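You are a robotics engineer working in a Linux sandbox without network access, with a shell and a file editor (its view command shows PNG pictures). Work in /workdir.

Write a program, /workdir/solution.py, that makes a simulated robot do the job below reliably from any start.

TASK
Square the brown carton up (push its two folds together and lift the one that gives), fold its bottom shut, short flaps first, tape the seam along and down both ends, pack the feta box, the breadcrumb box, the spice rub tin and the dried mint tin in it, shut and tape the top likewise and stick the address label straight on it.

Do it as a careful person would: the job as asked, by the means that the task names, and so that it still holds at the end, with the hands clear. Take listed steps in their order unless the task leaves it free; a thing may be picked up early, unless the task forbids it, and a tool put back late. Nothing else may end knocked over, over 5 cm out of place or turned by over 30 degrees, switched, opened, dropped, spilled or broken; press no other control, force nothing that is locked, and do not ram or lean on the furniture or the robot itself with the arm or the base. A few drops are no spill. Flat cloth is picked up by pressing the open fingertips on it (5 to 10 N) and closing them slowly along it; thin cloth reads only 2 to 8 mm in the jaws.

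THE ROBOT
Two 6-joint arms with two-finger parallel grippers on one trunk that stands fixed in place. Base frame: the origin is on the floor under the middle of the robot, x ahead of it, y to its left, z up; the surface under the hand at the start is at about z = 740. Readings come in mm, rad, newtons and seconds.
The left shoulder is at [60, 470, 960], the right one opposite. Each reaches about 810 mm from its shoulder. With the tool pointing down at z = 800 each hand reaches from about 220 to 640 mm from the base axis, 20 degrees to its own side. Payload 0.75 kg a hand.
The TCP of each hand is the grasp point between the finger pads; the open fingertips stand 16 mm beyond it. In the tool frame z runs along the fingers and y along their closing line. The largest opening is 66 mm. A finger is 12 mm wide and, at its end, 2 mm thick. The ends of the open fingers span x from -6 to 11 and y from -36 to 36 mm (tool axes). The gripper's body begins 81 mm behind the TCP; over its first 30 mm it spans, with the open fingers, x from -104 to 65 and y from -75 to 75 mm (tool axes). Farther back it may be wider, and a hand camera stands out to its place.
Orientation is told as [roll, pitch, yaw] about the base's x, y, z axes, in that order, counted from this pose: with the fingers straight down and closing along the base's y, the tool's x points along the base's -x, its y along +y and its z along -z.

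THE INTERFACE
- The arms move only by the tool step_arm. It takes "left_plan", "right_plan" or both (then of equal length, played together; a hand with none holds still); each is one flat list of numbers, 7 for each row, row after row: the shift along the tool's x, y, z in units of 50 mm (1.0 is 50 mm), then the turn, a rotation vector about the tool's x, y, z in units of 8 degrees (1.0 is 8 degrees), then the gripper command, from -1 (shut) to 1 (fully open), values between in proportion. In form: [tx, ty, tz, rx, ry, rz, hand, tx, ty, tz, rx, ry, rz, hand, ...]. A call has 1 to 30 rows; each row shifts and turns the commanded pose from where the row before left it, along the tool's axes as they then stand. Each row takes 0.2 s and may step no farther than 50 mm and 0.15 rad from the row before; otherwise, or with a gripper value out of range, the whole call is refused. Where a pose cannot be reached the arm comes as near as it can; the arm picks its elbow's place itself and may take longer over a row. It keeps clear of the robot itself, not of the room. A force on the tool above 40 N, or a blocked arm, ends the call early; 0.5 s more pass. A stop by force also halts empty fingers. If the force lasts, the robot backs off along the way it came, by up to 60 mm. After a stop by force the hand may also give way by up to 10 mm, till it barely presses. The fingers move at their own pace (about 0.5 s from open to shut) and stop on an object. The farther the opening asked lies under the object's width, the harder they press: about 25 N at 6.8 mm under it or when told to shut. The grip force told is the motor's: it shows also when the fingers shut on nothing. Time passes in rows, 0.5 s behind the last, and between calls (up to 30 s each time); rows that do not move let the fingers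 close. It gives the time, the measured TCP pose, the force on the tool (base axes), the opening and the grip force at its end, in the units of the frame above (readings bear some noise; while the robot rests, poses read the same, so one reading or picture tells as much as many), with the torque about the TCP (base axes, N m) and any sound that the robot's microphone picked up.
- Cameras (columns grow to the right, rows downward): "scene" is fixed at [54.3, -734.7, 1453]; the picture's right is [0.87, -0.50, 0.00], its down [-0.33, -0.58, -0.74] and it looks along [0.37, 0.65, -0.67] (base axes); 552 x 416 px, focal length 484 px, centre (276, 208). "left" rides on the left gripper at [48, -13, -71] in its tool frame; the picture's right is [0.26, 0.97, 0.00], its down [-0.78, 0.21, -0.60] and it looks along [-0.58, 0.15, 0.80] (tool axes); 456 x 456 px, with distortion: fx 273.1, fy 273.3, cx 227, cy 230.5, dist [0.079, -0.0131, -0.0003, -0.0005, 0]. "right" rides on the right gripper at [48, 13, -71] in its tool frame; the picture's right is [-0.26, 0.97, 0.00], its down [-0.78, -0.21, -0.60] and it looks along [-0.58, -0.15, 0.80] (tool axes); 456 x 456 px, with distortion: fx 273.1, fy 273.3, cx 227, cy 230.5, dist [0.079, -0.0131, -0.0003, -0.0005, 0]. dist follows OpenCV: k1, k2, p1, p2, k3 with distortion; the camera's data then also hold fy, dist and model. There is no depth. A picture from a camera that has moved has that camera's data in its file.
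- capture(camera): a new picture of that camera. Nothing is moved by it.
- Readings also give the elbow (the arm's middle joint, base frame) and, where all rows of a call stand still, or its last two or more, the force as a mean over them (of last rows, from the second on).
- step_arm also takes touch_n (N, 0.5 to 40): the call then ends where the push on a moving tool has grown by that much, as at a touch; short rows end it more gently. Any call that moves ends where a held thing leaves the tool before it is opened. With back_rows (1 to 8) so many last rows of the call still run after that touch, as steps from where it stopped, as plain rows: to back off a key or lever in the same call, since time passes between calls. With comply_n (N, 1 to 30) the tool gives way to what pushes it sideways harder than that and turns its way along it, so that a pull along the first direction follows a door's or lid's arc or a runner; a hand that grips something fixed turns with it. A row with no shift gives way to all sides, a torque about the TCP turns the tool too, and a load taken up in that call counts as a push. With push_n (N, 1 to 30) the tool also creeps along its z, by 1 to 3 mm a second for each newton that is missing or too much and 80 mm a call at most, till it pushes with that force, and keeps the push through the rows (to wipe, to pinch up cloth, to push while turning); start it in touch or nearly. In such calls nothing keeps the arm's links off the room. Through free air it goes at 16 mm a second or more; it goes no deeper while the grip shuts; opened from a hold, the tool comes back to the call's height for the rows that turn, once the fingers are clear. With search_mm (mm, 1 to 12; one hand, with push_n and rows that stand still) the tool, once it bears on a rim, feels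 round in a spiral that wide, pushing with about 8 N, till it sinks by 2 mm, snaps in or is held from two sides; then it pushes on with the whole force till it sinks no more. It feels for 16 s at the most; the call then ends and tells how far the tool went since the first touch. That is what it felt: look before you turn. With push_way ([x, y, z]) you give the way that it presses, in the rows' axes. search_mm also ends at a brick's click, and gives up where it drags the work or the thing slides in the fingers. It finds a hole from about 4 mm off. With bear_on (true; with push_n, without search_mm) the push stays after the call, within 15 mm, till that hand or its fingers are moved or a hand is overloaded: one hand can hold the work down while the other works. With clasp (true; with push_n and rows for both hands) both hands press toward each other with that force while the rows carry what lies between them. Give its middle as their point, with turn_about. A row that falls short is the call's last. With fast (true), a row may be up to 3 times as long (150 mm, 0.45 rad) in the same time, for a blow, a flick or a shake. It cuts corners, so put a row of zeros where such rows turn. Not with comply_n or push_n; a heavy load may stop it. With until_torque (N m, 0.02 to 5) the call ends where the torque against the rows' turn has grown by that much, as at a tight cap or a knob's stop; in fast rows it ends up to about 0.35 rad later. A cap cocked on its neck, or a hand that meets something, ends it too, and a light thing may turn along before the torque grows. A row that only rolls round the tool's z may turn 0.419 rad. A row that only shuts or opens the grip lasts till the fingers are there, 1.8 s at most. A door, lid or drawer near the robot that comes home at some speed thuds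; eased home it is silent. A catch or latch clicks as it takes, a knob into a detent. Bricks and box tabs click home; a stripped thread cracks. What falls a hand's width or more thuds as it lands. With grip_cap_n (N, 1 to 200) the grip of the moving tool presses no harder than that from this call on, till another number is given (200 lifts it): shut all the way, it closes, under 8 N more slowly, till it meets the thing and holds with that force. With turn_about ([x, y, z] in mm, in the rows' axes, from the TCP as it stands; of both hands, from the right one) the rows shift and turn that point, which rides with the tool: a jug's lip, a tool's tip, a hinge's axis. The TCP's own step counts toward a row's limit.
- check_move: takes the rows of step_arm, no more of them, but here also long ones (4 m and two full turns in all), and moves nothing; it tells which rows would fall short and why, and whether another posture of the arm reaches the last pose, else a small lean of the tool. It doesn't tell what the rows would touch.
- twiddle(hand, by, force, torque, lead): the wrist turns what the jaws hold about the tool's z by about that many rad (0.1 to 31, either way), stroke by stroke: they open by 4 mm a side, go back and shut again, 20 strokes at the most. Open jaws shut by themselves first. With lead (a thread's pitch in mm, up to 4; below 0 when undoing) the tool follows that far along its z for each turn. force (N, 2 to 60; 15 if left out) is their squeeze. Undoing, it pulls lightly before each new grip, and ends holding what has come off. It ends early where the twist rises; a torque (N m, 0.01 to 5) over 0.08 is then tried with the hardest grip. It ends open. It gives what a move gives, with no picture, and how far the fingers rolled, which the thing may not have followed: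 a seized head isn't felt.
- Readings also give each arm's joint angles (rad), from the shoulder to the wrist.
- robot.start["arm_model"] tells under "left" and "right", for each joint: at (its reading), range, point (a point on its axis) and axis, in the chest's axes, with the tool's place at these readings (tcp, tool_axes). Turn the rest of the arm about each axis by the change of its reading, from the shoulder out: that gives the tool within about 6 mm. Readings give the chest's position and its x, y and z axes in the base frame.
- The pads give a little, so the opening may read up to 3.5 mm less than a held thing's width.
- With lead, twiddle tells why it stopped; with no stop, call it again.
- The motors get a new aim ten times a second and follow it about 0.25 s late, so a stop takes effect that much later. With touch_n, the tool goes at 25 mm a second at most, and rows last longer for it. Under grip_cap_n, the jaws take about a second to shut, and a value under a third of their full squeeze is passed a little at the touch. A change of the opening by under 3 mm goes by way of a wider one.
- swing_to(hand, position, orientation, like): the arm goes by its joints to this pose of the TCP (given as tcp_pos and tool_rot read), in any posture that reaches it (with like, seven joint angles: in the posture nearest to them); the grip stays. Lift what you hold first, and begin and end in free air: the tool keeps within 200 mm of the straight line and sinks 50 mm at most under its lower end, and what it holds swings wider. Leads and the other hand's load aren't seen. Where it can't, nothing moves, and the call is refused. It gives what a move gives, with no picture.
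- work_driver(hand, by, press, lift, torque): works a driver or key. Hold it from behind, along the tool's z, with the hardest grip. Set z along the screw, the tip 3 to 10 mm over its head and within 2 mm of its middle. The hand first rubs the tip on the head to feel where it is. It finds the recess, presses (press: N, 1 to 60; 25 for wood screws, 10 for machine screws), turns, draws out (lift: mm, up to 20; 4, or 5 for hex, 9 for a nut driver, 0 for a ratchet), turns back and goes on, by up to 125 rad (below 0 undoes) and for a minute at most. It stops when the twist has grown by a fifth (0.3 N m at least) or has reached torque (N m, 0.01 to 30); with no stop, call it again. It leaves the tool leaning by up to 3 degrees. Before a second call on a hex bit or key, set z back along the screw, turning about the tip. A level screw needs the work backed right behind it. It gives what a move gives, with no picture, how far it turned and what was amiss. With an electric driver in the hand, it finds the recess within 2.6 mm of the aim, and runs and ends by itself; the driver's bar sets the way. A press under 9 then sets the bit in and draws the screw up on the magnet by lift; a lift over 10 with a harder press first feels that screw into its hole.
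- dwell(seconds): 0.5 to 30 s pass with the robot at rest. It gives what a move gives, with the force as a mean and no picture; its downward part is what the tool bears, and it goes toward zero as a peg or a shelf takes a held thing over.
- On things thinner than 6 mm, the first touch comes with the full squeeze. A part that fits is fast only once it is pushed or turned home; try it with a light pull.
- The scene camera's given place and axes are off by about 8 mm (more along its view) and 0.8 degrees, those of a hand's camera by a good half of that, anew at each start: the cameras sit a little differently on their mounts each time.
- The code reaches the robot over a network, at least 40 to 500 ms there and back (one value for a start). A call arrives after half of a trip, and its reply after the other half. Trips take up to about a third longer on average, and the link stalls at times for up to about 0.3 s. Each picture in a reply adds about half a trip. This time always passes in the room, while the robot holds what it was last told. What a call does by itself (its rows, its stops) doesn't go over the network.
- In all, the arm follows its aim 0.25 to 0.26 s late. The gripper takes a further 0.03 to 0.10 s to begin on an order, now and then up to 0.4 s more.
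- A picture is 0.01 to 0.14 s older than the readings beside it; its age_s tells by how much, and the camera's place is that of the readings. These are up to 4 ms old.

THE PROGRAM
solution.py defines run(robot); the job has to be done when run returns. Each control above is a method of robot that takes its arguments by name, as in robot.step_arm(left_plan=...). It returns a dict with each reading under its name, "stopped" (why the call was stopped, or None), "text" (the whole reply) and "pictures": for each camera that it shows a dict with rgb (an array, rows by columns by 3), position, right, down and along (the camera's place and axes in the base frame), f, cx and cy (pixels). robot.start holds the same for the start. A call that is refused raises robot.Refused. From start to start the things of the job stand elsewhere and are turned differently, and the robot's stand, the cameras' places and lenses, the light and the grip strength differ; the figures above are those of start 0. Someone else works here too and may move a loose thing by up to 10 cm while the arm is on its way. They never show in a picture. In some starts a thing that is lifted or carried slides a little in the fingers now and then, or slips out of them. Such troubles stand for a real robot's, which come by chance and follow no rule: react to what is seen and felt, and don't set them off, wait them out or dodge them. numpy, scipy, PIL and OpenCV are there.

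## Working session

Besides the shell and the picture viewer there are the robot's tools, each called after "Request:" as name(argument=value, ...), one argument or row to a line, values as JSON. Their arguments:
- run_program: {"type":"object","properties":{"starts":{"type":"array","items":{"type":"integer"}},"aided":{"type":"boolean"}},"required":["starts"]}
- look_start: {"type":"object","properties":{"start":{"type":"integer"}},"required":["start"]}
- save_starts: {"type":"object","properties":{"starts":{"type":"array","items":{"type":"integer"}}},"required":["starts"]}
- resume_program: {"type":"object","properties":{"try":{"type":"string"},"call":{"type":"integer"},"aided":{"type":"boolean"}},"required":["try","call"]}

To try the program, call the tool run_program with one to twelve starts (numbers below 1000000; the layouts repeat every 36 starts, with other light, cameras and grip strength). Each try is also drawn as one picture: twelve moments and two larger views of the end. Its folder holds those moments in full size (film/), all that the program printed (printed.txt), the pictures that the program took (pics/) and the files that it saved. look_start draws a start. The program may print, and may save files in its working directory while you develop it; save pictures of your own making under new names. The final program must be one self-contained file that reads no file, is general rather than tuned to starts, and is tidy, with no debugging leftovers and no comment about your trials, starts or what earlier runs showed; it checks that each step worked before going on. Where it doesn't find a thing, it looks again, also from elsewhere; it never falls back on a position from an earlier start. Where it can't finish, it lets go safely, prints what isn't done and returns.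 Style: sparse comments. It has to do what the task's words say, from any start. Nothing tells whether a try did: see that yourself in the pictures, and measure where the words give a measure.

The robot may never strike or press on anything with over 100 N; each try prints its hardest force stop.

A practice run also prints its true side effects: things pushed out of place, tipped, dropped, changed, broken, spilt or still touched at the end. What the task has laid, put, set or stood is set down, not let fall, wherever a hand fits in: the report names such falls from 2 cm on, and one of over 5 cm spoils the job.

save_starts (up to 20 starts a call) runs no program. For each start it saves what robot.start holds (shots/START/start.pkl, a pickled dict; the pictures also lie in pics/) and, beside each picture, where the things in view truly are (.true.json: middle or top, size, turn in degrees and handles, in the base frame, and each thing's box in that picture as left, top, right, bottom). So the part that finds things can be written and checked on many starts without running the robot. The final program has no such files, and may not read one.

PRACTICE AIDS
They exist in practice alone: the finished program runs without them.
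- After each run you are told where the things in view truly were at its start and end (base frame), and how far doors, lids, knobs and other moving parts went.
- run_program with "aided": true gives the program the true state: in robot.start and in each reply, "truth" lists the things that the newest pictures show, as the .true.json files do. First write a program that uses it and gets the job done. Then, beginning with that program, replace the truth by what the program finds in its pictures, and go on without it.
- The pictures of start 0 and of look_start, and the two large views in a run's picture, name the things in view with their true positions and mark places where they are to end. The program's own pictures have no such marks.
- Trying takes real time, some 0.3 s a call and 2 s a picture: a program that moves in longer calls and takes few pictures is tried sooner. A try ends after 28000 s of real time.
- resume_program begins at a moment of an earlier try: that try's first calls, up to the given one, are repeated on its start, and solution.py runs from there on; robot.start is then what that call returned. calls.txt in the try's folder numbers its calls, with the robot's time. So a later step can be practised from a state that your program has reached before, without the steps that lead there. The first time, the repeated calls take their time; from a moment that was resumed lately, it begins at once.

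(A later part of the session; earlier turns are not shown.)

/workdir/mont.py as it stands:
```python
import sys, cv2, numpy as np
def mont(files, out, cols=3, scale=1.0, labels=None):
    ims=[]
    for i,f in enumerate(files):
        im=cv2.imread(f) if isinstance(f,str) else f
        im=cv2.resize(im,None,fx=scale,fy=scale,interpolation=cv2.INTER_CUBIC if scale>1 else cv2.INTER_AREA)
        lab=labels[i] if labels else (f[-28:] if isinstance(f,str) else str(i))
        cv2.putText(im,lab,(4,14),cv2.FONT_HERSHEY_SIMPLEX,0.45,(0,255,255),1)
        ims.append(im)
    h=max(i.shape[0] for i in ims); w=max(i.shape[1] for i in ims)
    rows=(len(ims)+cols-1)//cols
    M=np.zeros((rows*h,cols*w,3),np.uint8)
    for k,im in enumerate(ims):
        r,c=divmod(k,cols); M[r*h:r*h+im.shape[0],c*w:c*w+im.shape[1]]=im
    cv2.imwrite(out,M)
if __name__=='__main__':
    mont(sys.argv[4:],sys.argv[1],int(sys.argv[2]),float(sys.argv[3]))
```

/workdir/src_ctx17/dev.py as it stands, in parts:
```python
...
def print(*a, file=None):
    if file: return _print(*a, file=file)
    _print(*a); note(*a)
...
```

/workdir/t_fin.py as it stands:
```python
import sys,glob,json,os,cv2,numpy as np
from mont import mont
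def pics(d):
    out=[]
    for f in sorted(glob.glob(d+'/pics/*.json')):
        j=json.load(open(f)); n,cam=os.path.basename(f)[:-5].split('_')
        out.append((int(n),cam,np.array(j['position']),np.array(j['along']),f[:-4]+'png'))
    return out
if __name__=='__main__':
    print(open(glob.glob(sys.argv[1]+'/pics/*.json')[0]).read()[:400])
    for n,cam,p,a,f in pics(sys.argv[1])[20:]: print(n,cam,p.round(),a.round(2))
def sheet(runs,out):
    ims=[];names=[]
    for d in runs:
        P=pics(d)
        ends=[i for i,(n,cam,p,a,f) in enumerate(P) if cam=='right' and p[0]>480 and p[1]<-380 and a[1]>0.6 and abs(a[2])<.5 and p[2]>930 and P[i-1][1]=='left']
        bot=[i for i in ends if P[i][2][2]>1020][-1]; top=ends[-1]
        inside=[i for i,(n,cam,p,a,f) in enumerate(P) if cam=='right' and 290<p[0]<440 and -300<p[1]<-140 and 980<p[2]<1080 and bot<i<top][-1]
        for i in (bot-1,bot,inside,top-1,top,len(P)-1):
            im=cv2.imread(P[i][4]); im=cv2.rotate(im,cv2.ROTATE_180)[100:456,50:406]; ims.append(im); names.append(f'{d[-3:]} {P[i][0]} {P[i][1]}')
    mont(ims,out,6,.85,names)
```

Request:
run_program(
  starts=[341,344,347,350,353,356,359,362,365,368],
  aided=false,
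)

```text
start 341: the program ran to its end; ended at 1122 s after 577 calls; force stops 0; side effects: none; picture: runs/084_start341/film.png
truly, at the start (base frame, mm): feta box middle [459.0, 255.0, 766.0], turned -77.0 degrees; brown carton inside top [449.0, -134.0, 823.0], turned -111.0 degrees; breadcrumb box middle [366.0, 235.0, 768.0], turned -77.0 degrees; spice rub tin middle [483.0, 148.0, 767.0], turned -167.0 degrees; dried mint tin middle [390.0, 127.0, 769.0], turned -167.0 degrees; address label middle [642.0, 87.0, 815.0], turned -85.0 degrees; brown carton back bottom flap middle [347.0, -266.0, 751.0], turned to 0.0 degrees (shut 90.0, open 0.0); brown carton front bottom flap middle [405.0, -117.0, 742.0], turned to 0.0 degrees (shut 90.0, open 0.0); brown carton left bottom flap middle [422.0, -86.0, 748.0], turned to 0.0 degrees (shut 90.0, open 0.0); goods board middle [423.0, 198.0, 744.0], turned -167.0 degrees; brown carton back wall middle [432.0, -299.0, 751.0], turned to 178.0 degrees (shut 90.0, open 0.0); brown carton left wall middle [503.0, -118.0, 748.0], turned to 2.0 degrees (shut 90.0, open 0.0); brown carton back top flap middle [517.0, -333.0, 751.0], turned to 0.0 degrees (shut 90.0, open 0.0); brown carton front top flap middle [575.0, -184.0, 742.0], turned to 0.0 degrees (shut 90.0, open 0.0); brown carton left top flap middle [585.0, -150.0, 748.0], turned to 0.0 degrees (shut 90.0, open 0.0)
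truly, at the end (base frame, mm): brown carton middle [468.0, -181.0, 792.0], turned -50.0 degrees; address label middle [382.0, -260.0, 845.0], turned -140.0 degrees; brown carton back top flap middle [376.0, -262.0, 843.0], turned to 90.3 degrees (shut 90.0, open 0.0); brown carton right top flap middle [454.0, -293.0, 839.0], turned to 90.0 degrees (shut 90.0, open 0.0); brown carton back wall middle [344.0, -288.0, 792.0], turned to 91.2 degrees (shut 90.0, open 0.0); brown carton front top flap middle [437.0, -207.0, 843.0], turned to 90.2 degrees (shut 90.0, open 0.0); brown carton right wall middle [481.0, -324.0, 792.0], turned to 88.8 degrees (shut 90.0, open 0.0); brown carton left top flap middle [358.0, -175.0, 839.0], turned to 90.0 degrees (shut 90.0, open 0.0); red tape gun middle [463.0, -522.0, 769.0], turned -5.0 degrees; brown carton left wall middle [332.0, -145.0, 792.0], turned to 88.8 degrees (shut 90.0, open 0.0); goods board middle [423.0, 198.0, 744.0], turned -167.0 degrees
truly, parts that move: brown carton back bottom flap turns from 90 (shut) to 0 (open) degrees: 0 at the start, 0 to 90.3 on the way, 90 at the end; brown carton front bottom flap turns from 90 (shut) to 0 (open) degrees: 0 at the start, 0 to 90.3 on the way, 90 at the end; brown carton left bottom flap turns from 90 (shut) to 0 (open) degrees: 0 at the start, 0 to 144 on the way, 89.7 at the end; brown carton back wall turns from 90 (shut) to 0 (open) degrees: 178 at the start, 45 to 178 on the way, 91.2 at the end; brown carton left wall turns from 90 (shut) to 0 (open) degrees: 2 at the start, 2 to 135 on the way, 88.8 at the end; brown carton back top flap turns from 90 (shut) to 0 (open) degrees: 0 at the start, -91 to 90.3 on the way, 90.3 at the end; brown carton front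 top flap turns from 90 (shut) to 0 (open) degrees: 0 at the start, -96.7 to 90.3 on the way, 90.2 at the end; brown carton left top flap turns from 90 (shut) to 0 (open) degrees: 0 at the start, 0 to 144.5 on the way, 90 at the end

start 344: the program ran to its end; ended at 1297 s after 548 calls; force stops 0; side effects: none; picture: runs/084_start344/film.png
truly, at the start (base frame, mm): brown carton middle [462.0, -103.0, 742.0], turned -93.0 degrees; feta box middle [426.0, 320.0, 766.0], turned -87.0 degrees; brown carton inside top [418.0, -101.0, 823.0], turned -93.0 degrees; breadcrumb box middle [331.0, 314.0, 768.0], turned -87.0 degrees; spice rub tin middle [433.0, 210.0, 767.0], turned -177.0 degrees; dried mint tin middle [337.0, 204.0, 769.0], turned -177.0 degrees; address label middle [588.0, 90.0, 815.0], turned -88.0 degrees; goods board middle [381.0, 269.0, 744.0], turned -177.0 degrees; brown carton left bottom flap middle [376.0, -64.0, 748.0], turned to 0.0 degrees (shut 90.0, open 0.0); brown carton front bottom flap middle [371.0, -99.0, 742.0], turned to 0.0 degrees (shut 90.0, open 0.0); brown carton left wall middle [464.0, -68.0, 748.0], turned to 2.0 degrees (shut 90.0, open 0.0); brown carton back bottom flap middle [364.0, -259.0, 751.0], turned to 0.0 degrees (shut 90.0, open 0.0); brown carton back wall middle [455.0, -263.0, 751.0], turned to 178.0 degrees (shut 90.0, open 0.0); brown carton left top flap middle [551.0, -72.0, 748.0], turned to 0.0 degrees (shut 90.0, open 0.0); brown carton front top flap middle [553.0, -107.0, 742.0], turned to 0.0 degrees (shut 90.0, open 0.0); label feeder middle [614.0, 91.0, 777.0], turned -88.0 degrees
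truly, at the end (base frame, mm): brown carton middle [456.0, -164.0, 792.0], turned -53.0 degrees; address label middle [361.0, -240.0, 845.0], turned -142.0 degrees; brown carton right top flap middle [438.0, -275.0, 839.0], turned to 90.0 degrees (shut 90.0, open 0.0); brown carton back top flap middle [360.0, -240.0, 843.0], turned to 90.3 degrees (shut 90.0, open 0.0); brown carton front top flap middle [424.0, -188.0, 843.0], turned to 90.2 degrees (shut 90.0, open 0.0); brown carton back wall middle [327.0, -264.0, 792.0], turned to 90.6 degrees (shut 90.0, open 0.0); brown carton right wall middle [463.0, -307.0, 792.0], turned to 89.4 degrees (shut 90.0, open 0.0); brown carton left top flap middle [346.0, -153.0, 839.0], turned to 90.0 degrees (shut 90.0, open 0.0); red tape gun middle [425.0, -508.0, 769.0], turned -23.0 degrees; goods board middle [381.0, 269.0, 744.0], turned -177.0 degrees; brown carton left wall middle [321.0, -121.0, 792.0], turned to 89.4 degrees (shut 90.0, open 0.0)
truly, parts that move: brown carton left bottom flap turns from 90 (shut) to 0 (open) degrees: 0 at the start, 0 to 143.9 on the way, 89.7 at the end; brown carton front bottom flap turns from 90 (shut) to 0 (open) degrees: 0 at the start, 0 to 90.4 on the way, 90 at the end; brown carton left wall turns from 90 (shut) to 0 (open) degrees: 2 at the start, 2 to 135 on the way, 89.4 at the end; brown carton back bottom flap turns from 90 (shut) to 0 (open) degrees: 0 at the start, 0 to 90.3 on the way, 90 at the end; brown carton back wall turns from 90 (shut) to 0 (open) degrees: 178 at the start, 45 to 178 on the way, 90.6 at the end; brown carton left top flap turns from 90 (shut) to 0 (open) degrees: 0 at the start, 0 to 143.6 on the way, 90 at the end; brown carton front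 top flap turns from 90 (shut) to 0 (open) degrees: 0 at the start, -92.7 to 90.3 on the way, 90.2 at the end; brown carton back top flap turns from 90 (shut) to 0 (open) degrees: 0 at the start, -88.9 to 90.3 on the way, 90.3 at the end

start 347: the program ran to its end; ended at 1099 s after 557 calls; force stops 0; side effects: none; picture: runs/084_start347/film.png
truly, at the start (base frame, mm): brown carton middle [467.0, -199.0, 742.0], turned -77.0 degrees; feta box middle [401.0, 250.0, 766.0], turned -75.0 degrees; brown carton inside top [423.0, -208.0, 823.0], turned -77.0 degrees; breadcrumb box middle [308.0, 225.0, 768.0], turned -75.0 degrees; spice rub tin middle [430.0, 144.0, 767.0], turned -165.0 degrees; dried mint tin middle [337.0, 118.0, 769.0], turned -165.0 degrees; address label middle [589.0, 68.0, 815.0], turned -59.0 degrees; brown carton left bottom flap middle [374.0, -184.0, 748.0], turned to 0.0 degrees (shut 90.0, open 0.0); brown carton front bottom flap middle [378.0, -219.0, 742.0], turned to 0.0 degrees (shut 90.0, open 0.0); brown carton left wall middle [459.0, -164.0, 748.0], turned to 2.0 degrees (shut 90.0, open 0.0); goods board middle [367.0, 191.0, 744.0], turned -165.0 degrees; brown carton back bottom flap middle [413.0, -375.0, 751.0], turned to 0.0 degrees (shut 90.0, open 0.0); brown carton left top flap middle [545.0, -145.0, 748.0], turned to 0.0 degrees (shut 90.0, open 0.0); brown carton front top flap middle [556.0, -178.0, 742.0], turned to 0.0 degrees (shut 90.0, open 0.0); brown carton back wall middle [502.0, -354.0, 751.0], turned to 178.0 degrees (shut 90.0, open 0.0); brown carton back top flap middle [591.0, -334.0, 751.0], turned to 0.0 degrees (shut 90.0, open 0.0)
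truly, at the end (base frame, mm): brown carton middle [465.0, -194.0, 792.0], turned -56.0 degrees; address label middle [425.0, -219.0, 846.0], turned -147.0 degrees; brown carton back top flap middle [365.0, -266.0, 843.0], turned to 90.0 degrees (shut 90.0, open 0.0); brown carton right top flap middle [440.0, -305.0, 839.0], turned to 90.0 degrees (shut 90.0, open 0.0); brown carton front top flap middle [432.0, -217.0, 843.0], turned to 90.3 degrees (shut 90.0, open 0.0); brown carton back wall middle [331.0, -288.0, 792.0], turned to 91.4 degrees (shut 90.0, open 0.0); brown carton right wall middle [463.0, -338.0, 792.0], turned to 88.6 degrees (shut 90.0, open 0.0); brown carton left top flap middle [357.0, -177.0, 839.0], turned to 90.0 degrees (shut 90.0, open 0.0); brown carton left wall middle [333.0, -144.0, 792.0], turned to 88.6 degrees (shut 90.0, open 0.0); red tape gun middle [477.0, -567.0, 769.0], turned 11.0 degrees; goods board middle [367.0, 191.0, 744.0], turned -165.0 degrees
truly, parts that move: brown carton left bottom flap turns from 90 (shut) to 0 (open) degrees: 0 at the start, 0 to 143.6 on the way, 89.7 at the end; brown carton front bottom flap turns from 90 (shut) to 0 (open) degrees: 0 at the start, 0 to 90.3 on the way, 90 at the end; brown carton left wall turns from 90 (shut) to 0 (open) degrees: 2 at the start, 2 to 135 on the way, 88.6 at the end; brown carton back bottom flap turns from 90 (shut) to 0 (open) degrees: 0 at the start, 0 to 90.3 on the way, 90 at the end; brown carton left top flap turns from 90 (shut) to 0 (open) degrees: 0 at the start, 0 to 144 on the way, 90 at the end; brown carton front top flap turns from 90 (shut) to 0 (open) degrees: 0 at the start, -100.8 to 90.4 on the way, 90.3 at the end; brown carton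 back wall turns from 90 (shut) to 0 (open) degrees: 178 at the start, 45 to 178 on the way, 91.4 at the end; brown carton back top flap turns from 90 (shut) to 0 (open) degrees: 0 at the start, -89.7 to 90.3 on the way, 90 at the end

start 350: the program ran to its end; ended at 1118 s after 542 calls; force stops 0; side effects: none; picture: runs/084_start350/film.png
truly, at the start (base frame, mm): brown carton middle [408.0, -309.0, 742.0], turned -89.0 degrees; feta box middle [390.0, 73.0, 766.0], turned 176.0 degrees; brown carton inside top [364.0, -310.0, 823.0], turned -89.0 degrees; breadcrumb box middle [396.0, 169.0, 768.0], turned 176.0 degrees; spice rub tin middle [280.0, 80.0, 767.0], turned 86.0 degrees; dried mint tin middle [286.0, 176.0, 769.0], turned 86.0 degrees; address label middle [581.0, -40.0, 815.0], turned -90.0 degrees; brown carton back top flap middle [501.0, -468.0, 751.0], turned to 0.0 degrees (shut 90.0, open 0.0); brown carton front top flap middle [500.0, -308.0, 742.0], turned to 0.0 degrees (shut 90.0, open 0.0); brown carton left top flap middle [495.0, -273.0, 748.0], turned to 0.0 degrees (shut 90.0, open 0.0); brown carton back wall middle [410.0, -469.0, 751.0], turned to 178.0 degrees (shut 90.0, open 0.0); brown carton left wall middle [408.0, -274.0, 748.0], turned to 2.0 degrees (shut 90.0, open 0.0); brown carton back bottom flap middle [319.0, -470.0, 751.0], turned to 0.0 degrees (shut 90.0, open 0.0); brown carton front bottom flap middle [317.0, -310.0, 742.0], turned to 0.0 degrees (shut 90.0, open 0.0); brown carton left bottom flap middle [321.0, -275.0, 748.0], turned to 0.0 degrees (shut 90.0, open 0.0); goods board middle [345.0, 124.0, 744.0], turned 86.0 degrees
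truly, at the end (base frame, mm): brown carton middle [464.0, -185.0, 792.0], turned -56.0 degrees; address label middle [423.0, -212.0, 845.0], turned -148.0 degrees; brown carton right top flap middle [439.0, -296.0, 839.0], turned to 90.0 degrees (shut 90.0, open 0.0); brown carton back top flap middle [364.0, -257.0, 843.0], turned to 90.0 degrees (shut 90.0, open 0.0); brown carton front top flap middle [430.0, -208.0, 843.0], turned to 90.3 degrees (shut 90.0, open 0.0); brown carton back wall middle [331.0, -279.0, 792.0], turned to 91.4 degrees (shut 90.0, open 0.0); brown carton right wall middle [463.0, -329.0, 792.0], turned to 88.6 degrees (shut 90.0, open 0.0); brown carton left top flap middle [355.0, -169.0, 839.0], turned to 90.0 degrees (shut 90.0, open 0.0); brown carton left wall middle [332.0, -135.0, 792.0], turned to 88.6 degrees (shut 90.0, open 0.0); goods board middle [345.0, 124.0, 744.0], turned 86.0 degrees; red tape gun middle [447.0, -671.0, 769.0], turned -1.0 degrees
truly, parts that move: brown carton back top flap turns from 90 (shut) to 0 (open) degrees: 0 at the start, -87.8 to 90.3 on the way, 90 at the end; brown carton front top flap turns from 90 (shut) to 0 (open) degrees: 0 at the start, -93 to 90.3 on the way, 90.3 at the end; brown carton left top flap turns from 90 (shut) to 0 (open) degrees: 0 at the start, 0 to 143.5 on the way, 90 at the end; brown carton back wall turns from 90 (shut) to 0 (open) degrees: 178 at the start, 45 to 178 on the way, 91.4 at the end; brown carton left wall turns from 90 (shut) to 0 (open) degrees: 2 at the start, 2 to 135 on the way, 88.6 at the end; brown carton back bottom flap turns from 90 (shut) to 0 (open) degrees: 0 at the start, 0 to 90.3 on the way, 90 at the end; brown carton front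 bottom flap turns from 90 (shut) to 0 (open) degrees: 0 at the start, 0 to 90.3 on the way, 90 at the end; brown carton left bottom flap turns from 90 (shut) to 0 (open) degrees: 0 at the start, 0 to 143.8 on the way, 89.7 at the end
Trouble: stopped in row 4 (right hand): the held thing left the tool; the commanded pose is now the measured one

start 353: the program ran to its end; ended at 1192 s after 551 calls; force stops 0; side effects: none; picture: runs/084_start353/film.png
truly, at the start (base frame, mm): brown carton middle [461.0, -258.0, 742.0], turned -78.0 degrees; feta box middle [360.0, 63.0, 766.0], turned -3.0 degrees; brown carton inside top [417.0, -267.0, 823.0], turned -78.0 degrees; breadcrumb box middle [354.0, -33.0, 768.0], turned -3.0 degrees; spice rub tin middle [470.0, 56.0, 767.0], turned -93.0 degrees; dried mint tin middle [464.0, -39.0, 769.0], turned -93.0 degrees; address label middle [591.0, -29.0, 815.0], turned -112.0 degrees; goods board middle [405.0, 12.0, 744.0], turned -93.0 degrees; brown carton back bottom flap middle [405.0, -433.0, 751.0], turned to 0.0 degrees (shut 90.0, open 0.0); brown carton front bottom flap middle [371.0, -277.0, 742.0], turned to 0.0 degrees (shut 90.0, open 0.0); brown carton left bottom flap middle [368.0, -242.0, 748.0], turned to 0.0 degrees (shut 90.0, open 0.0); brown carton right bottom flap middle [417.0, -467.0, 745.0], turned to -0.0 degrees (shut 90.0, open 0.0); brown carton back wall middle [495.0, -414.0, 751.0], turned to 178.0 degrees (shut 90.0, open 0.0); brown carton left wall middle [453.0, -223.0, 748.0], turned to 2.0 degrees (shut 90.0, open 0.0); brown carton right wall middle [502.0, -448.0, 745.0], turned to 2.0 degrees (shut 90.0, open 0.0); brown carton back top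 flap middle [584.0, -395.0, 751.0], turned to 0.0 degrees (shut 90.0, open 0.0)
truly, at the end (base frame, mm): brown carton middle [434.0, -216.0, 792.0], turned -50.0 degrees; address label middle [398.0, -247.0, 845.0], turned -139.0 degrees; brown carton right top flap middle [420.0, -329.0, 839.0], turned to 90.0 degrees (shut 90.0, open 0.0); brown carton back top flap middle [342.0, -297.0, 843.0], turned to 90.0 degrees (shut 90.0, open 0.0); brown carton front top flap middle [403.0, -242.0, 843.0], turned to 90.3 degrees (shut 90.0, open 0.0); brown carton back wall middle [310.0, -323.0, 792.0], turned to 91.3 degrees (shut 90.0, open 0.0); brown carton right wall middle [447.0, -360.0, 792.0], turned to 88.7 degrees (shut 90.0, open 0.0); brown carton left top flap middle [324.0, -210.0, 839.0], turned to 90.0 degrees (shut 90.0, open 0.0); brown carton left wall middle [298.0, -180.0, 792.0], turned to 88.7 degrees (shut 90.0, open 0.0); red tape gun middle [474.0, -610.0, 769.0], turned -6.0 degrees
truly, parts that move: brown carton back bottom flap turns from 90 (shut) to 0 (open) degrees: 0 at the start, -2.7 to 90.4 on the way, 90 at the end; brown carton front bottom flap turns from 90 (shut) to 0 (open) degrees: 0 at the start, -0.1 to 90.4 on the way, 90 at the end; brown carton left bottom flap turns from 90 (shut) to 0 (open) degrees: 0 at the start, 0 to 143.4 on the way, 89.7 at the end; brown carton right bottom flap turns from 90 (shut) to 0 (open) degrees: -0 at the start, -0.2 to 144.4 on the way, 89.7 at the end; brown carton back wall turns from 90 (shut) to 0 (open) degrees: 178 at the start, 45 to 178 on the way, 91.3 at the end; brown carton left wall turns from 90 (shut) to 0 (open) degrees: 2 at the start, 2 to 135 on the way, 88.7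 at the end; brown carton right wall turns from 90 (shut) to 0 (open) degrees: 2 at the start, 2 to 135 on the way, 88.7 at the end; brown carton back top flap turns from 90 (shut) to 0 (open) degrees: 0 at the start, -89.3 to 90.3 on the way, 90 at the end

start 356: the program ran to its end; ended at 1146 s after 527 calls; force stops 0; side effects: none; picture: runs/084_start356/film.png
truly, at the start (base frame, mm): brown carton middle [463.0, -82.0, 742.0], turned -86.0 degrees; feta box middle [308.0, 243.0, 766.0], turned 85.0 degrees; brown carton inside top [418.0, -85.0, 823.0], turned -86.0 degrees; breadcrumb box middle [404.0, 235.0, 768.0], turned 85.0 degrees; spice rub tin middle [318.0, 353.0, 767.0], turned -5.0 degrees; dried mint tin middle [413.0, 344.0, 769.0], turned -5.0 degrees; address label middle [577.0, 163.0, 815.0], turned -70.0 degrees; brown carton left bottom flap middle [373.0, -53.0, 748.0], turned to 0.0 degrees (shut 90.0, open 0.0); brown carton front bottom flap middle [372.0, -89.0, 742.0], turned to 0.0 degrees (shut 90.0, open 0.0); brown carton left wall middle [460.0, -47.0, 748.0], turned to 2.0 degrees (shut 90.0, open 0.0); brown carton back bottom flap middle [384.0, -248.0, 751.0], turned to 0.0 degrees (shut 90.0, open 0.0); goods board middle [360.0, 287.0, 744.0], turned -5.0 degrees; brown carton back wall middle [475.0, -241.0, 751.0], turned to 178.0 degrees (shut 90.0, open 0.0); brown carton left top flap middle [547.0, -40.0, 748.0], turned to 0.0 degrees (shut 90.0, open 0.0); brown carton front top flap middle [554.0, -75.0, 742.0], turned to 0.0 degrees (shut 90.0, open 0.0); brown carton back top flap middle [566.0, -234.0, 751.0], turned to 0.0 degrees (shut 90.0, open 0.0)
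truly, at the end (base frame, mm): brown carton middle [460.0, -179.0, 792.0], turned -51.0 degrees; address label middle [366.0, -251.0, 846.0], turned -141.0 degrees; brown carton back top flap middle [366.0, -258.0, 843.0], turned to 90.3 degrees (shut 90.0, open 0.0); brown carton right top flap middle [444.0, -291.0, 839.0], turned to 90.0 degrees (shut 90.0, open 0.0); brown carton back wall middle [334.0, -284.0, 792.0], turned to 91.4 degrees (shut 90.0, open 0.0); brown carton front top flap middle [428.0, -204.0, 843.0], turned to 90.2 degrees (shut 90.0, open 0.0); brown carton right wall middle [470.0, -323.0, 792.0], turned to 88.6 degrees (shut 90.0, open 0.0); brown carton left top flap middle [350.0, -171.0, 839.0], turned to 90.0 degrees (shut 90.0, open 0.0); red tape gun middle [420.0, -488.0, 769.0], turned -17.0 degrees; goods board middle [360.0, 287.0, 744.0], turned -5.0 degrees; brown carton left wall middle [324.0, -140.0, 792.0], turned to 88.6 degrees (shut 90.0, open 0.0)
truly, parts that move: brown carton left bottom flap turns from 90 (shut) to 0 (open) degrees: 0 at the start, 0 to 143.4 on the way, 89.7 at the end; brown carton front bottom flap turns from 90 (shut) to 0 (open) degrees: 0 at the start, 0 to 90.3 on the way, 90 at the end; brown carton left wall turns from 90 (shut) to 0 (open) degrees: 2 at the start, 2 to 135 on the way, 88.6 at the end; brown carton back bottom flap turns from 90 (shut) to 0 (open) degrees: 0 at the start, 0 to 90.3 on the way, 90 at the end; brown carton back wall turns from 90 (shut) to 0 (open) degrees: 178 at the start, 45 to 178 on the way, 91.4 at the end; brown carton left top flap turns from 90 (shut) to 0 (open) degrees: 0 at the start, 0 to 143.7 on the way, 90 at the end; brown carton front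 top flap turns from 90 (shut) to 0 (open) degrees: 0 at the start, -93.6 to 90.3 on the way, 90.2 at the end; brown carton back top flap turns from 90 (shut) to 0 (open) degrees: 0 at the start, -89.3 to 90.3 on the way, 90.3 at the end

start 359: the program ran to its end; ended at 1263 s after 552 calls; force stops 0; side effects: none; picture: runs/084_start359/film.png
truly, at the start (base frame, mm): brown carton middle [418.0, -191.0, 742.0], turned -91.0 degrees; feta box middle [420.0, 38.0, 766.0], turned -177.0 degrees; brown carton inside top [374.0, -190.0, 823.0], turned -91.0 degrees; breadcrumb box middle [415.0, 134.0, 768.0], turned -177.0 degrees; spice rub tin middle [310.0, 33.0, 767.0], turned 93.0 degrees; dried mint tin middle [305.0, 128.0, 769.0], turned 93.0 degrees; address label middle [539.0, 48.0, 815.0], turned -83.0 degrees; goods board middle [370.0, 83.0, 744.0], turned 93.0 degrees; label feeder middle [565.0, 51.0, 777.0], turned -83.0 degrees; brown carton left bottom flap middle [331.0, -155.0, 748.0], turned to 0.0 degrees (shut 90.0, open 0.0); brown carton left wall middle [419.0, -156.0, 748.0], turned to 2.0 degrees (shut 90.0, open 0.0); brown carton front bottom flap middle [327.0, -190.0, 742.0], turned to 0.0 degrees (shut 90.0, open 0.0); brown carton left top flap middle [506.0, -157.0, 748.0], turned to 0.0 degrees (shut 90.0, open 0.0); brown carton back bottom flap middle [325.0, -350.0, 751.0], turned to 0.0 degrees (shut 90.0, open 0.0); brown carton back wall middle [416.0, -351.0, 751.0], turned to 178.0 degrees (shut 90.0, open 0.0); brown carton front top flap middle [510.0, -192.0, 742.0], turned to 0.0 degrees (shut 90.0, open 0.0)
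truly, at the end (base frame, mm): brown carton middle [460.0, -168.0, 792.0], turned -54.0 degrees; address label middle [366.0, -241.0, 845.0], turned -143.0 degrees; brown carton right top flap middle [440.0, -280.0, 839.0], turned to 90.0 degrees (shut 90.0, open 0.0); brown carton back top flap middle [363.0, -243.0, 843.0], turned to 90.2 degrees (shut 90.0, open 0.0); brown carton front top flap middle [428.0, -192.0, 843.0], turned to 90.2 degrees (shut 90.0, open 0.0); brown carton right wall middle [464.0, -312.0, 792.0], turned to 88.8 degrees (shut 90.0, open 0.0); brown carton back wall middle [330.0, -267.0, 792.0], turned to 91.2 degrees (shut 90.0, open 0.0); brown carton left top flap middle [351.0, -156.0, 839.0], turned to 90.0 degrees (shut 90.0, open 0.0); brown carton left wall middle [326.0, -124.0, 792.0], turned to 88.8 degrees (shut 90.0, open 0.0); red tape gun middle [428.0, -645.0, 769.0], turned -4.0 degrees
truly, parts that move: brown carton left bottom flap turns from 90 (shut) to 0 (open) degrees: 0 at the start, 0 to 143.5 on the way, 89.7 at the end; brown carton left wall turns from 90 (shut) to 0 (open) degrees: 2 at the start, 2 to 135.1 on the way, 88.8 at the end; brown carton front bottom flap turns from 90 (shut) to 0 (open) degrees: 0 at the start, 0 to 90.3 on the way, 90 at the end; brown carton left top flap turns from 90 (shut) to 0 (open) degrees: 0 at the start, 0 to 143.6 on the way, 90 at the end; brown carton back bottom flap turns from 90 (shut) to 0 (open) degrees: 0 at the start, 0 to 90.4 on the way, 90 at the end; brown carton back wall turns from 90 (shut) to 0 (open) degrees: 178 at the start, 45 to 178 on the way, 91.2 at the end; brown carton front top flap turns from 90 (shut) to 0 (open) degrees: 0 at the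 start, -97 to 90.3 on the way, 90.2 at the end; brown carton right bottom flap turns from 90 (shut) to 0 (open) degrees: -0 at the start, -0 to 144.2 on the way, 89.7 at the end

start 362: the program ran to its end; ended at 1243 s after 540 calls; force stops 0; side effects: none; picture: runs/084_start362/film.png
truly, at the start (base frame, mm): brown carton middle [451.0, -223.0, 742.0], turned -92.0 degrees; feta box middle [296.0, 18.0, 766.0], turned 80.0 degrees; brown carton inside top [406.0, -221.0, 823.0], turned -92.0 degrees; breadcrumb box middle [390.0, 2.0, 768.0], turned 80.0 degrees; spice rub tin middle [314.0, 126.0, 767.0], turned -10.0 degrees; dried mint tin middle [409.0, 110.0, 769.0], turned -10.0 degrees; address label middle [581.0, -40.0, 815.0], turned -90.0 degrees; goods board middle [351.0, 57.0, 744.0], turned -10.0 degrees; brown carton left bottom flap middle [365.0, -184.0, 748.0], turned to 0.0 degrees (shut 90.0, open 0.0); brown carton front bottom flap middle [359.0, -219.0, 742.0], turned to 0.0 degrees (shut 90.0, open 0.0); brown carton left wall middle [452.0, -187.0, 748.0], turned to 2.0 degrees (shut 90.0, open 0.0); brown carton back bottom flap middle [354.0, -379.0, 751.0], turned to 0.0 degrees (shut 90.0, open 0.0); brown carton left top flap middle [539.0, -191.0, 748.0], turned to 0.0 degrees (shut 90.0, open 0.0); brown carton back wall middle [445.0, -382.0, 751.0], turned to 178.0 degrees (shut 90.0, open 0.0); brown carton right bottom flap middle [356.0, -414.0, 745.0], turned to -0.0 degrees (shut 90.0, open 0.0); brown carton front top flap middle [542.0, -226.0, 742.0], turned to 0.0 degrees (shut 90.0, open 0.0)
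truly, at the end (base frame, mm): brown carton middle [467.0, -197.0, 792.0], turned -56.0 degrees; address label middle [427.0, -222.0, 845.0], turned -146.0 degrees; brown carton right top flap middle [441.0, -308.0, 839.0], turned to 90.0 degrees (shut 90.0, open 0.0); brown carton back top flap middle [367.0, -268.0, 843.0], turned to 90.0 degrees (shut 90.0, open 0.0); brown carton front top flap middle [433.0, -219.0, 843.0], turned to 90.3 degrees (shut 90.0, open 0.0); brown carton back wall middle [333.0, -291.0, 792.0], turned to 91.6 degrees (shut 90.0, open 0.0); brown carton right wall middle [464.0, -341.0, 792.0], turned to 88.4 degrees (shut 90.0, open 0.0); brown carton left top flap middle [358.0, -180.0, 839.0], turned to 90.0 degrees (shut 90.0, open 0.0); brown carton left wall middle [335.0, -147.0, 792.0], turned to 88.4 degrees (shut 90.0, open 0.0); red tape gun middle [443.0, -670.0, 769.0], turned -2.0 degrees
truly, parts that move: brown carton left bottom flap turns from 90 (shut) to 0 (open) degrees: 0 at the start, 0 to 144.4 on the way, 89.7 at the end; brown carton front bottom flap turns from 90 (shut) to 0 (open) degrees: 0 at the start, -0.1 to 90.3 on the way, 90 at the end; brown carton left wall turns from 90 (shut) to 0 (open) degrees: 2 at the start, 2 to 135.1 on the way, 88.4 at the end; brown carton back bottom flap turns from 90 (shut) to 0 (open) degrees: 0 at the start, -1.5 to 90.3 on the way, 90 at the end; brown carton left top flap turns from 90 (shut) to 0 (open) degrees: 0 at the start, 0 to 144.3 on the way, 90 at the end; brown carton back wall turns from 90 (shut) to 0 (open) degrees: 178 at the start, 45 to 178 on the way, 91.6 at the end; brown carton right bottom flap turns from 90 (shut) to 0 (open) degrees: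 -0 at the start, -0 to 143.9 on the way, 89.7 at the end; brown carton front top flap turns from 90 (shut) to 0 (open) degrees: 0 at the start, -96.4 to 90.3 on the way, 90.3 at the end
Trouble: the feta box does not show where it was

start 365: the program ran to its end; ended at 1130 s after 556 calls; force stops 0; side effects: none; picture: runs/084_start365/film.png
truly, at the start (base frame, mm): brown carton middle [465.0, -120.0, 742.0], turned -101.0 degrees; feta box middle [337.0, 256.0, 766.0], turned 3.0 degrees; brown carton inside top [421.0, -111.0, 823.0], turned -101.0 degrees; breadcrumb box middle [342.0, 160.0, 768.0], turned 3.0 degrees; spice rub tin middle [447.0, 261.0, 767.0], turned -87.0 degrees; dried mint tin middle [452.0, 165.0, 769.0], turned -87.0 degrees; address label middle [580.0, 164.0, 815.0], turned -68.0 degrees; goods board middle [388.0, 210.0, 744.0], turned -87.0 degrees; brown carton left bottom flap middle [386.0, -69.0, 748.0], turned to 0.0 degrees (shut 90.0, open 0.0); brown carton front bottom flap middle [375.0, -102.0, 742.0], turned to 0.0 degrees (shut 90.0, open 0.0); brown carton left wall middle [472.0, -86.0, 748.0], turned to 2.0 degrees (shut 90.0, open 0.0); label feeder middle [604.0, 173.0, 777.0], turned -68.0 degrees; brown carton back bottom flap middle [344.0, -259.0, 751.0], turned to 0.0 degrees (shut 90.0, open 0.0); brown carton back wall middle [434.0, -277.0, 751.0], turned to 178.0 degrees (shut 90.0, open 0.0); brown carton left top flap middle [557.0, -103.0, 748.0], turned to 0.0 degrees (shut 90.0, open 0.0); brown carton front top flap middle [554.0, -138.0, 742.0], turned to 0.0 degrees (shut 90.0, open 0.0)
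truly, at the end (base frame, mm): brown carton middle [451.0, -172.0, 792.0], turned -53.0 degrees; address label middle [358.0, -242.0, 845.0], turned -141.0 degrees; brown carton right top flap middle [432.0, -284.0, 839.0], turned to 90.0 degrees (shut 90.0, open 0.0); brown carton back top flap middle [355.0, -249.0, 843.0], turned to 90.3 degrees (shut 90.0, open 0.0); brown carton front top flap middle [419.0, -196.0, 843.0], turned to 90.2 degrees (shut 90.0, open 0.0); brown carton back wall middle [323.0, -273.0, 792.0], turned to 91.4 degrees (shut 90.0, open 0.0); brown carton right wall middle [457.0, -316.0, 792.0], turned to 88.6 degrees (shut 90.0, open 0.0); brown carton left top flap middle [342.0, -161.0, 839.0], turned to 90.0 degrees (shut 90.0, open 0.0); red tape gun middle [441.0, -489.0, 769.0], turned -24.0 degrees; goods board middle [388.0, 210.0, 744.0], turned -87.0 degrees; brown carton left wall middle [317.0, -129.0, 792.0], turned to 88.6 degrees (shut 90.0, open 0.0)
truly, parts that move: brown carton left bottom flap turns from 90 (shut) to 0 (open) degrees: 0 at the start, 0 to 144.3 on the way, 89.7 at the end; brown carton front bottom flap turns from 90 (shut) to 0 (open) degrees: 0 at the start, 0 to 90.3 on the way, 90 at the end; brown carton left wall turns from 90 (shut) to 0 (open) degrees: 2 at the start, 2 to 135 on the way, 88.6 at the end; brown carton back bottom flap turns from 90 (shut) to 0 (open) degrees: 0 at the start, 0 to 90.3 on the way, 90 at the end; brown carton back wall turns from 90 (shut) to 0 (open) degrees: 178 at the start, 45 to 178 on the way, 91.4 at the end; brown carton left top flap turns from 90 (shut) to 0 (open) degrees: 0 at the start, 0 to 144.2 on the way, 90 at the end; brown carton front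 top flap turns from 90 (shut) to 0 (open) degrees: 0 at the start, -95 to 90.3 on the way, 90.2 at the end; brown carton back top flap turns from 90 (shut) to 0 (open) degrees: 0 at the start, -86.8 to 90.3 on the way, 90.3 at the end
Trouble: the breadcrumb box does not show where it was

start 368: the program ran to its end; ended at 1177 s after 554 calls; force stops 0; side effects: none; picture: runs/084_start368/film.png
truly, at the start (base frame, mm): feta box middle [430.0, 212.0, 766.0], turned -94.0 degrees; brown carton inside top [455.0, -205.0, 823.0], turned -104.0 degrees; breadcrumb box middle [335.0, 218.0, 768.0], turned -94.0 degrees; spice rub tin middle [424.0, 102.0, 767.0], turned 176.0 degrees; dried mint tin middle [328.0, 108.0, 769.0], turned 176.0 degrees; address label middle [570.0, 53.0, 815.0], turned -60.0 degrees; goods board middle [380.0, 167.0, 744.0], turned 176.0 degrees; label feeder middle [592.0, 66.0, 777.0], turned -60.0 degrees; brown carton front bottom flap middle [409.0, -194.0, 742.0], turned to 0.0 degrees (shut 90.0, open 0.0); brown carton back bottom flap middle [371.0, -349.0, 751.0], turned to 0.0 degrees (shut 90.0, open 0.0); brown carton left bottom flap middle [421.0, -161.0, 748.0], turned to 0.0 degrees (shut 90.0, open 0.0); brown carton right bottom flap middle [367.0, -384.0, 745.0], turned to -0.0 degrees (shut 90.0, open 0.0); brown carton back wall middle [460.0, -371.0, 751.0], turned to 178.0 degrees (shut 90.0, open 0.0); brown carton left wall middle [506.0, -181.0, 748.0], turned to 2.0 degrees (shut 90.0, open 0.0); brown carton right wall middle [452.0, -405.0, 745.0], turned to 2.0 degrees (shut 90.0, open 0.0); brown carton left top flap middle [591.0, -202.0, 748.0], turned to 0.0 degrees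 (shut 90.0, open 0.0)
truly, at the end (base frame, mm): brown carton middle [458.0, -172.0, 792.0], turned -54.0 degrees; address label middle [421.0, -203.0, 845.0], turned -145.0 degrees; brown carton right top flap middle [437.0, -284.0, 839.0], turned to 90.0 degrees (shut 90.0, open 0.0); brown carton back top flap middle [361.0, -247.0, 843.0], turned to 90.0 degrees (shut 90.0, open 0.0); brown carton front top flap middle [425.0, -196.0, 843.0], turned to 90.3 degrees (shut 90.0, open 0.0); brown carton right wall middle [461.0, -316.0, 792.0], turned to 88.7 degrees (shut 90.0, open 0.0); brown carton back wall middle [328.0, -271.0, 792.0], turned to 91.3 degrees (shut 90.0, open 0.0); brown carton left top flap middle [349.0, -159.0, 839.0], turned to 90.0 degrees (shut 90.0, open 0.0); red tape gun middle [457.0, -557.0, 769.0], turned -9.0 degrees; brown carton left wall middle [324.0, -127.0, 792.0], turned to 88.7 degrees (shut 90.0, open 0.0); goods board middle [380.0, 167.0, 744.0], turned 176.0 degrees
truly, parts that move: brown carton front bottom flap turns from 90 (shut) to 0 (open) degrees: 0 at the start, -0.1 to 90.3 on the way, 90 at the end; brown carton back bottom flap turns from 90 (shut) to 0 (open) degrees: 0 at the start, 0 to 90.4 on the way, 90 at the end; brown carton left bottom flap turns from 90 (shut) to 0 (open) degrees: 0 at the start, 0 to 144.1 on the way, 89.7 at the end; brown carton right bottom flap turns from 90 (shut) to 0 (open) degrees: -0 at the start, -0 to 144.2 on the way, 89.7 at the end; brown carton back wall turns from 90 (shut) to 0 (open) degrees: 178 at the start, 45 to 178 on the way, 91.3 at the end; brown carton left wall turns from 90 (shut) to 0 (open) degrees: 2 at the start, 2 to 135 on the way,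 88.7 at the end; brown carton right wall turns from 90 (shut) to 0 (open) degrees: 2 at the start, 2 to 135 on the way, 88.7 at the end; brown carton left top flap turns from 90 (shut) to 0 (open) degrees: 0 at the start, 0 to 144 on the way, 90 at the end
Trouble: the roller of the tape gun is not in sight
```

```bash
cd /workdir; python3 - <<'EOF'
from t_fin import *
ims=[];names=[]
for d in sorted(glob.glob('runs/084_*')):
    P=pics(d)
    ends=[i for i,(n,cam,p,a,f) in enumerate(P) if cam=='right' and p[0]>480 and p[1]<-380 and a[1]>0.6 and abs(a[2])<.5 and p[2]>930 and P[i-1][1]=='left']
    bot=[i for i in ends if P[i][2][2]>1020][-1]; top=ends[-1]
    I=[i for i,(n,cam,p,a,f) in enumerate(P) if cam=='right' and 270<p[0]<440 and -330<p[1]<-140 and 980<p[2]<1080 and bot<i<top]
    for i in (bot-1,bot,*I[-4:],top-1,top,len(P)-1):
        ims.append(cv2.rotate(cv2.imread(P[i][4]),cv2.ROTATE_180)[156:456,78:378]); names.append(f'{d[-3:]} {P[i][0]}')
    print(d,len(I))
mont(ims,'v/a.png',9,.66,names)
EOF
cat src/label.py
```

```text
runs/084_start341 4
runs/084_start344 4
runs/084_start347 4
runs/084_start350 4
def peeling_way(label, skew, tilt, roll):
    R = lean(tilt, heading(label.turn + skew), roll)
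    points = (-30, 25, 32), (-15, -2, 32), (16, -2, 32), (14, 15, 0), (10, 45, 0), (10, 80, 0), (0, 120, 0)
    return [at(label.at(x - 57, 0, label.height + z), R, grip_for(opening), tip=MID) for x, z, opening in points]


def laying_way(box, skew, roll, tilt, off):
    """The far end of the label goes down first; the last three stops let go of it."""
    R = lean(tilt, heading(box.turn + skew), roll)
    arc = [(57 - math.sqrt(97 ** 2 - z * z), z, 0) for z in (52, 40, 28, 16, 6)]
    points = (-24, 110, 0), (-24, 70, 0), *arc, (-41, 8, 10), (-75, 10, 10), (-130, 45, 10)
    return [at(box.at(x, off, LID + z), R, grip_for(opening), tip=MID) for x, z, opening in points]


def label_plan(rig, box, label):
    """How the left hand peels the label off, and how it then lays it on one long flap, beside the seam."""
    best, rig.world['carton'] = (-2.0, None), box.block(LID - 16)
    for skew, tilt, roll in itertools.product((0, -8, -16, -24, 8, -32), (72, 64), (90, -90)):
        limit = min(10, rig.rate(rig.left, peeling_way(label, skew, tilt, roll), (label.name, 'arm'))[0])
        for laying in itertools.product([skew], [roll], (72, 66), (-36, 36)):
            score = min(limit, rig.rate(rig.left, laying_way(box, *laying), ('arm',))[0]) if limit > best[0] else limit
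            best = max(best, (score, ((skew, tilt, roll), laying)), key=lambda pair: pair[0])
    rig.world['carton'] = box.boxes()
    if not best[1]:
        raise NoRoom('the label is out of reach')
    return best[1]


def take_label(rig, label, peeling):
    """Pinches the end that stands out of the feeder."""
    left, way = rig.left, peeling_way(label, *peeling)
    rig.travel(left, rig.choose(left, {0: way}, (label.name, 'arm'))[1], way[0].grip)
    for stop, speed in zip(way[1:3], (15, 8)):
        rig.go(left, stop, speed=speed)
        rig.settle(left)
    rig.fingers(left, 0)
    left.take(label, 0.0, SLACK, span((-40, 40), (-55, 55), (15, 100)).edges(25))
    rig.go(left, *way[3:], speed=6)


def lay_label(rig, box, laying):
    """The right hand pats the label down while the left lets go, then wipes it flat."""
    left, right, way = rig.left, rig.right, laying_way(box, *laying)

    def over(x, z, opening=42, force=0):
        return at(box.at(x, laying[-1], LID + z), lean(18, -box.e), grip_for(opening), -EZ * force, UNDER)

    def pats(*places):
        return [over(x, z, force=9 * (z == 0)) for x in places for z in (11, 0, 0, 0, 11)]

    def wipe(x):
        return over(0, 15, 0), over(0, 0, 0, 6), over(x, 0, 0, 5), over(x, 15, 0)

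    rig.travel(left, rig.choose(left, {0: way})[1], speed=24)
    for stops, speed in ((way[1:2], 12), (way[2:-3], 5)):
        rig.go(left, *stops, speed=speed)
        rig.settle(left, tolerance=1.5)
    left.unload()
    rig.travel(right, rig.choose(right, {0: [over(40, 40), over(48, 0), over(-52, 0)]})[1], grip_for(42))
    rig.settle(right, tolerance=2.0)
    rig.go(right, *pats(12, 30, 48, -2)[:-1], speed=8)
    rig.go(left, way[-3], rest=2)
    rig.go(left, *way[-2:], speed=6)
    rig.travel(left, PARKED, but=['carton'])
    rig.go(right, over(-2, 11), *pats(-19, -36, -52), *wipe(50), *wipe(-52), over(-52, 60, 0), speed=9)


def stick_label(rig, box, label):
    for _ in range(3):
        with recovering(rig):
            if not rig.left.load:
                centre_up(rig, box)
                rig.travel(rig.right, PARKED)
                locate(rig, label)
                rig.travel(rig.right, PARKED)
                peeling, laying = label_plan(rig, box, label)
                take_label(rig, label, peeling)
            locate(rig, box)
            lay_label(rig, box, laying)
        if not rig.left.load:
            views = inspect(rig, box)[1]
            stuck = Label(box.pose, box.height + LID)
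            if stuck.sight(views, 90):
                if abs(stuck.turn - box.turn) > 8:
                    raise Failed('the label is not straight')
                return
    raise Failed('the label is not on the carton')
  File "<stdin>", line 6, in <module>
IndexError: list index out of range
```

View /workdir/v/a.png

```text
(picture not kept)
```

```bash
cd /workdir; python3 - <<'EOF'
from t_fin import *
ims=[];names=[]
for d in sorted(glob.glob('runs/084_*')):
    P=pics(d)
    ends=[i for i,(n,cam,p,a,f) in enumerate(P) if cam=='right' and n>150 and p[1]<-380 and a[1]>0.5 and abs(a[2])<.5 and p[2]>930 and P[i-1][1]=='left']
    bot=[i for i in ends if P[i][2][2]>1020][-1]; top=ends[-1]
    I=[i for i,(n,cam,p,a,f) in enumerate(P) if cam=='right' and 250<p[0]<440 and -330<p[1]<-140 and 980<p[2]<1080 and bot<i<top]
    print(d,len(I),[P[i][0] for i in ends])
    for i in (bot-1,bot,*([I[0]]*4+I)[-4:],top-1,top,len(P)-1):
        ims.append(cv2.rotate(cv2.imread(P[i][4]),cv2.ROTATE_180)[156:456,78:378]); names.append(f'{d[-3:]} {P[i][0]}')
mont(ims,'v/c.png',9,.62,names)
EOF
```

```text
runs/084_start341 4 [257, 591]
runs/084_start344 4 [233, 568]
runs/084_start347 4 [246, 572]
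runs/084_start350 4 [242, 555]
runs/084_start353 4 [263, 563]
runs/084_start356 4 [239, 546]
runs/084_start359 4 [285, 565]
runs/084_start362 4 [250, 549]
runs/084_start365 4 [237, 574]
runs/084_start368 4 [238, 567]
```

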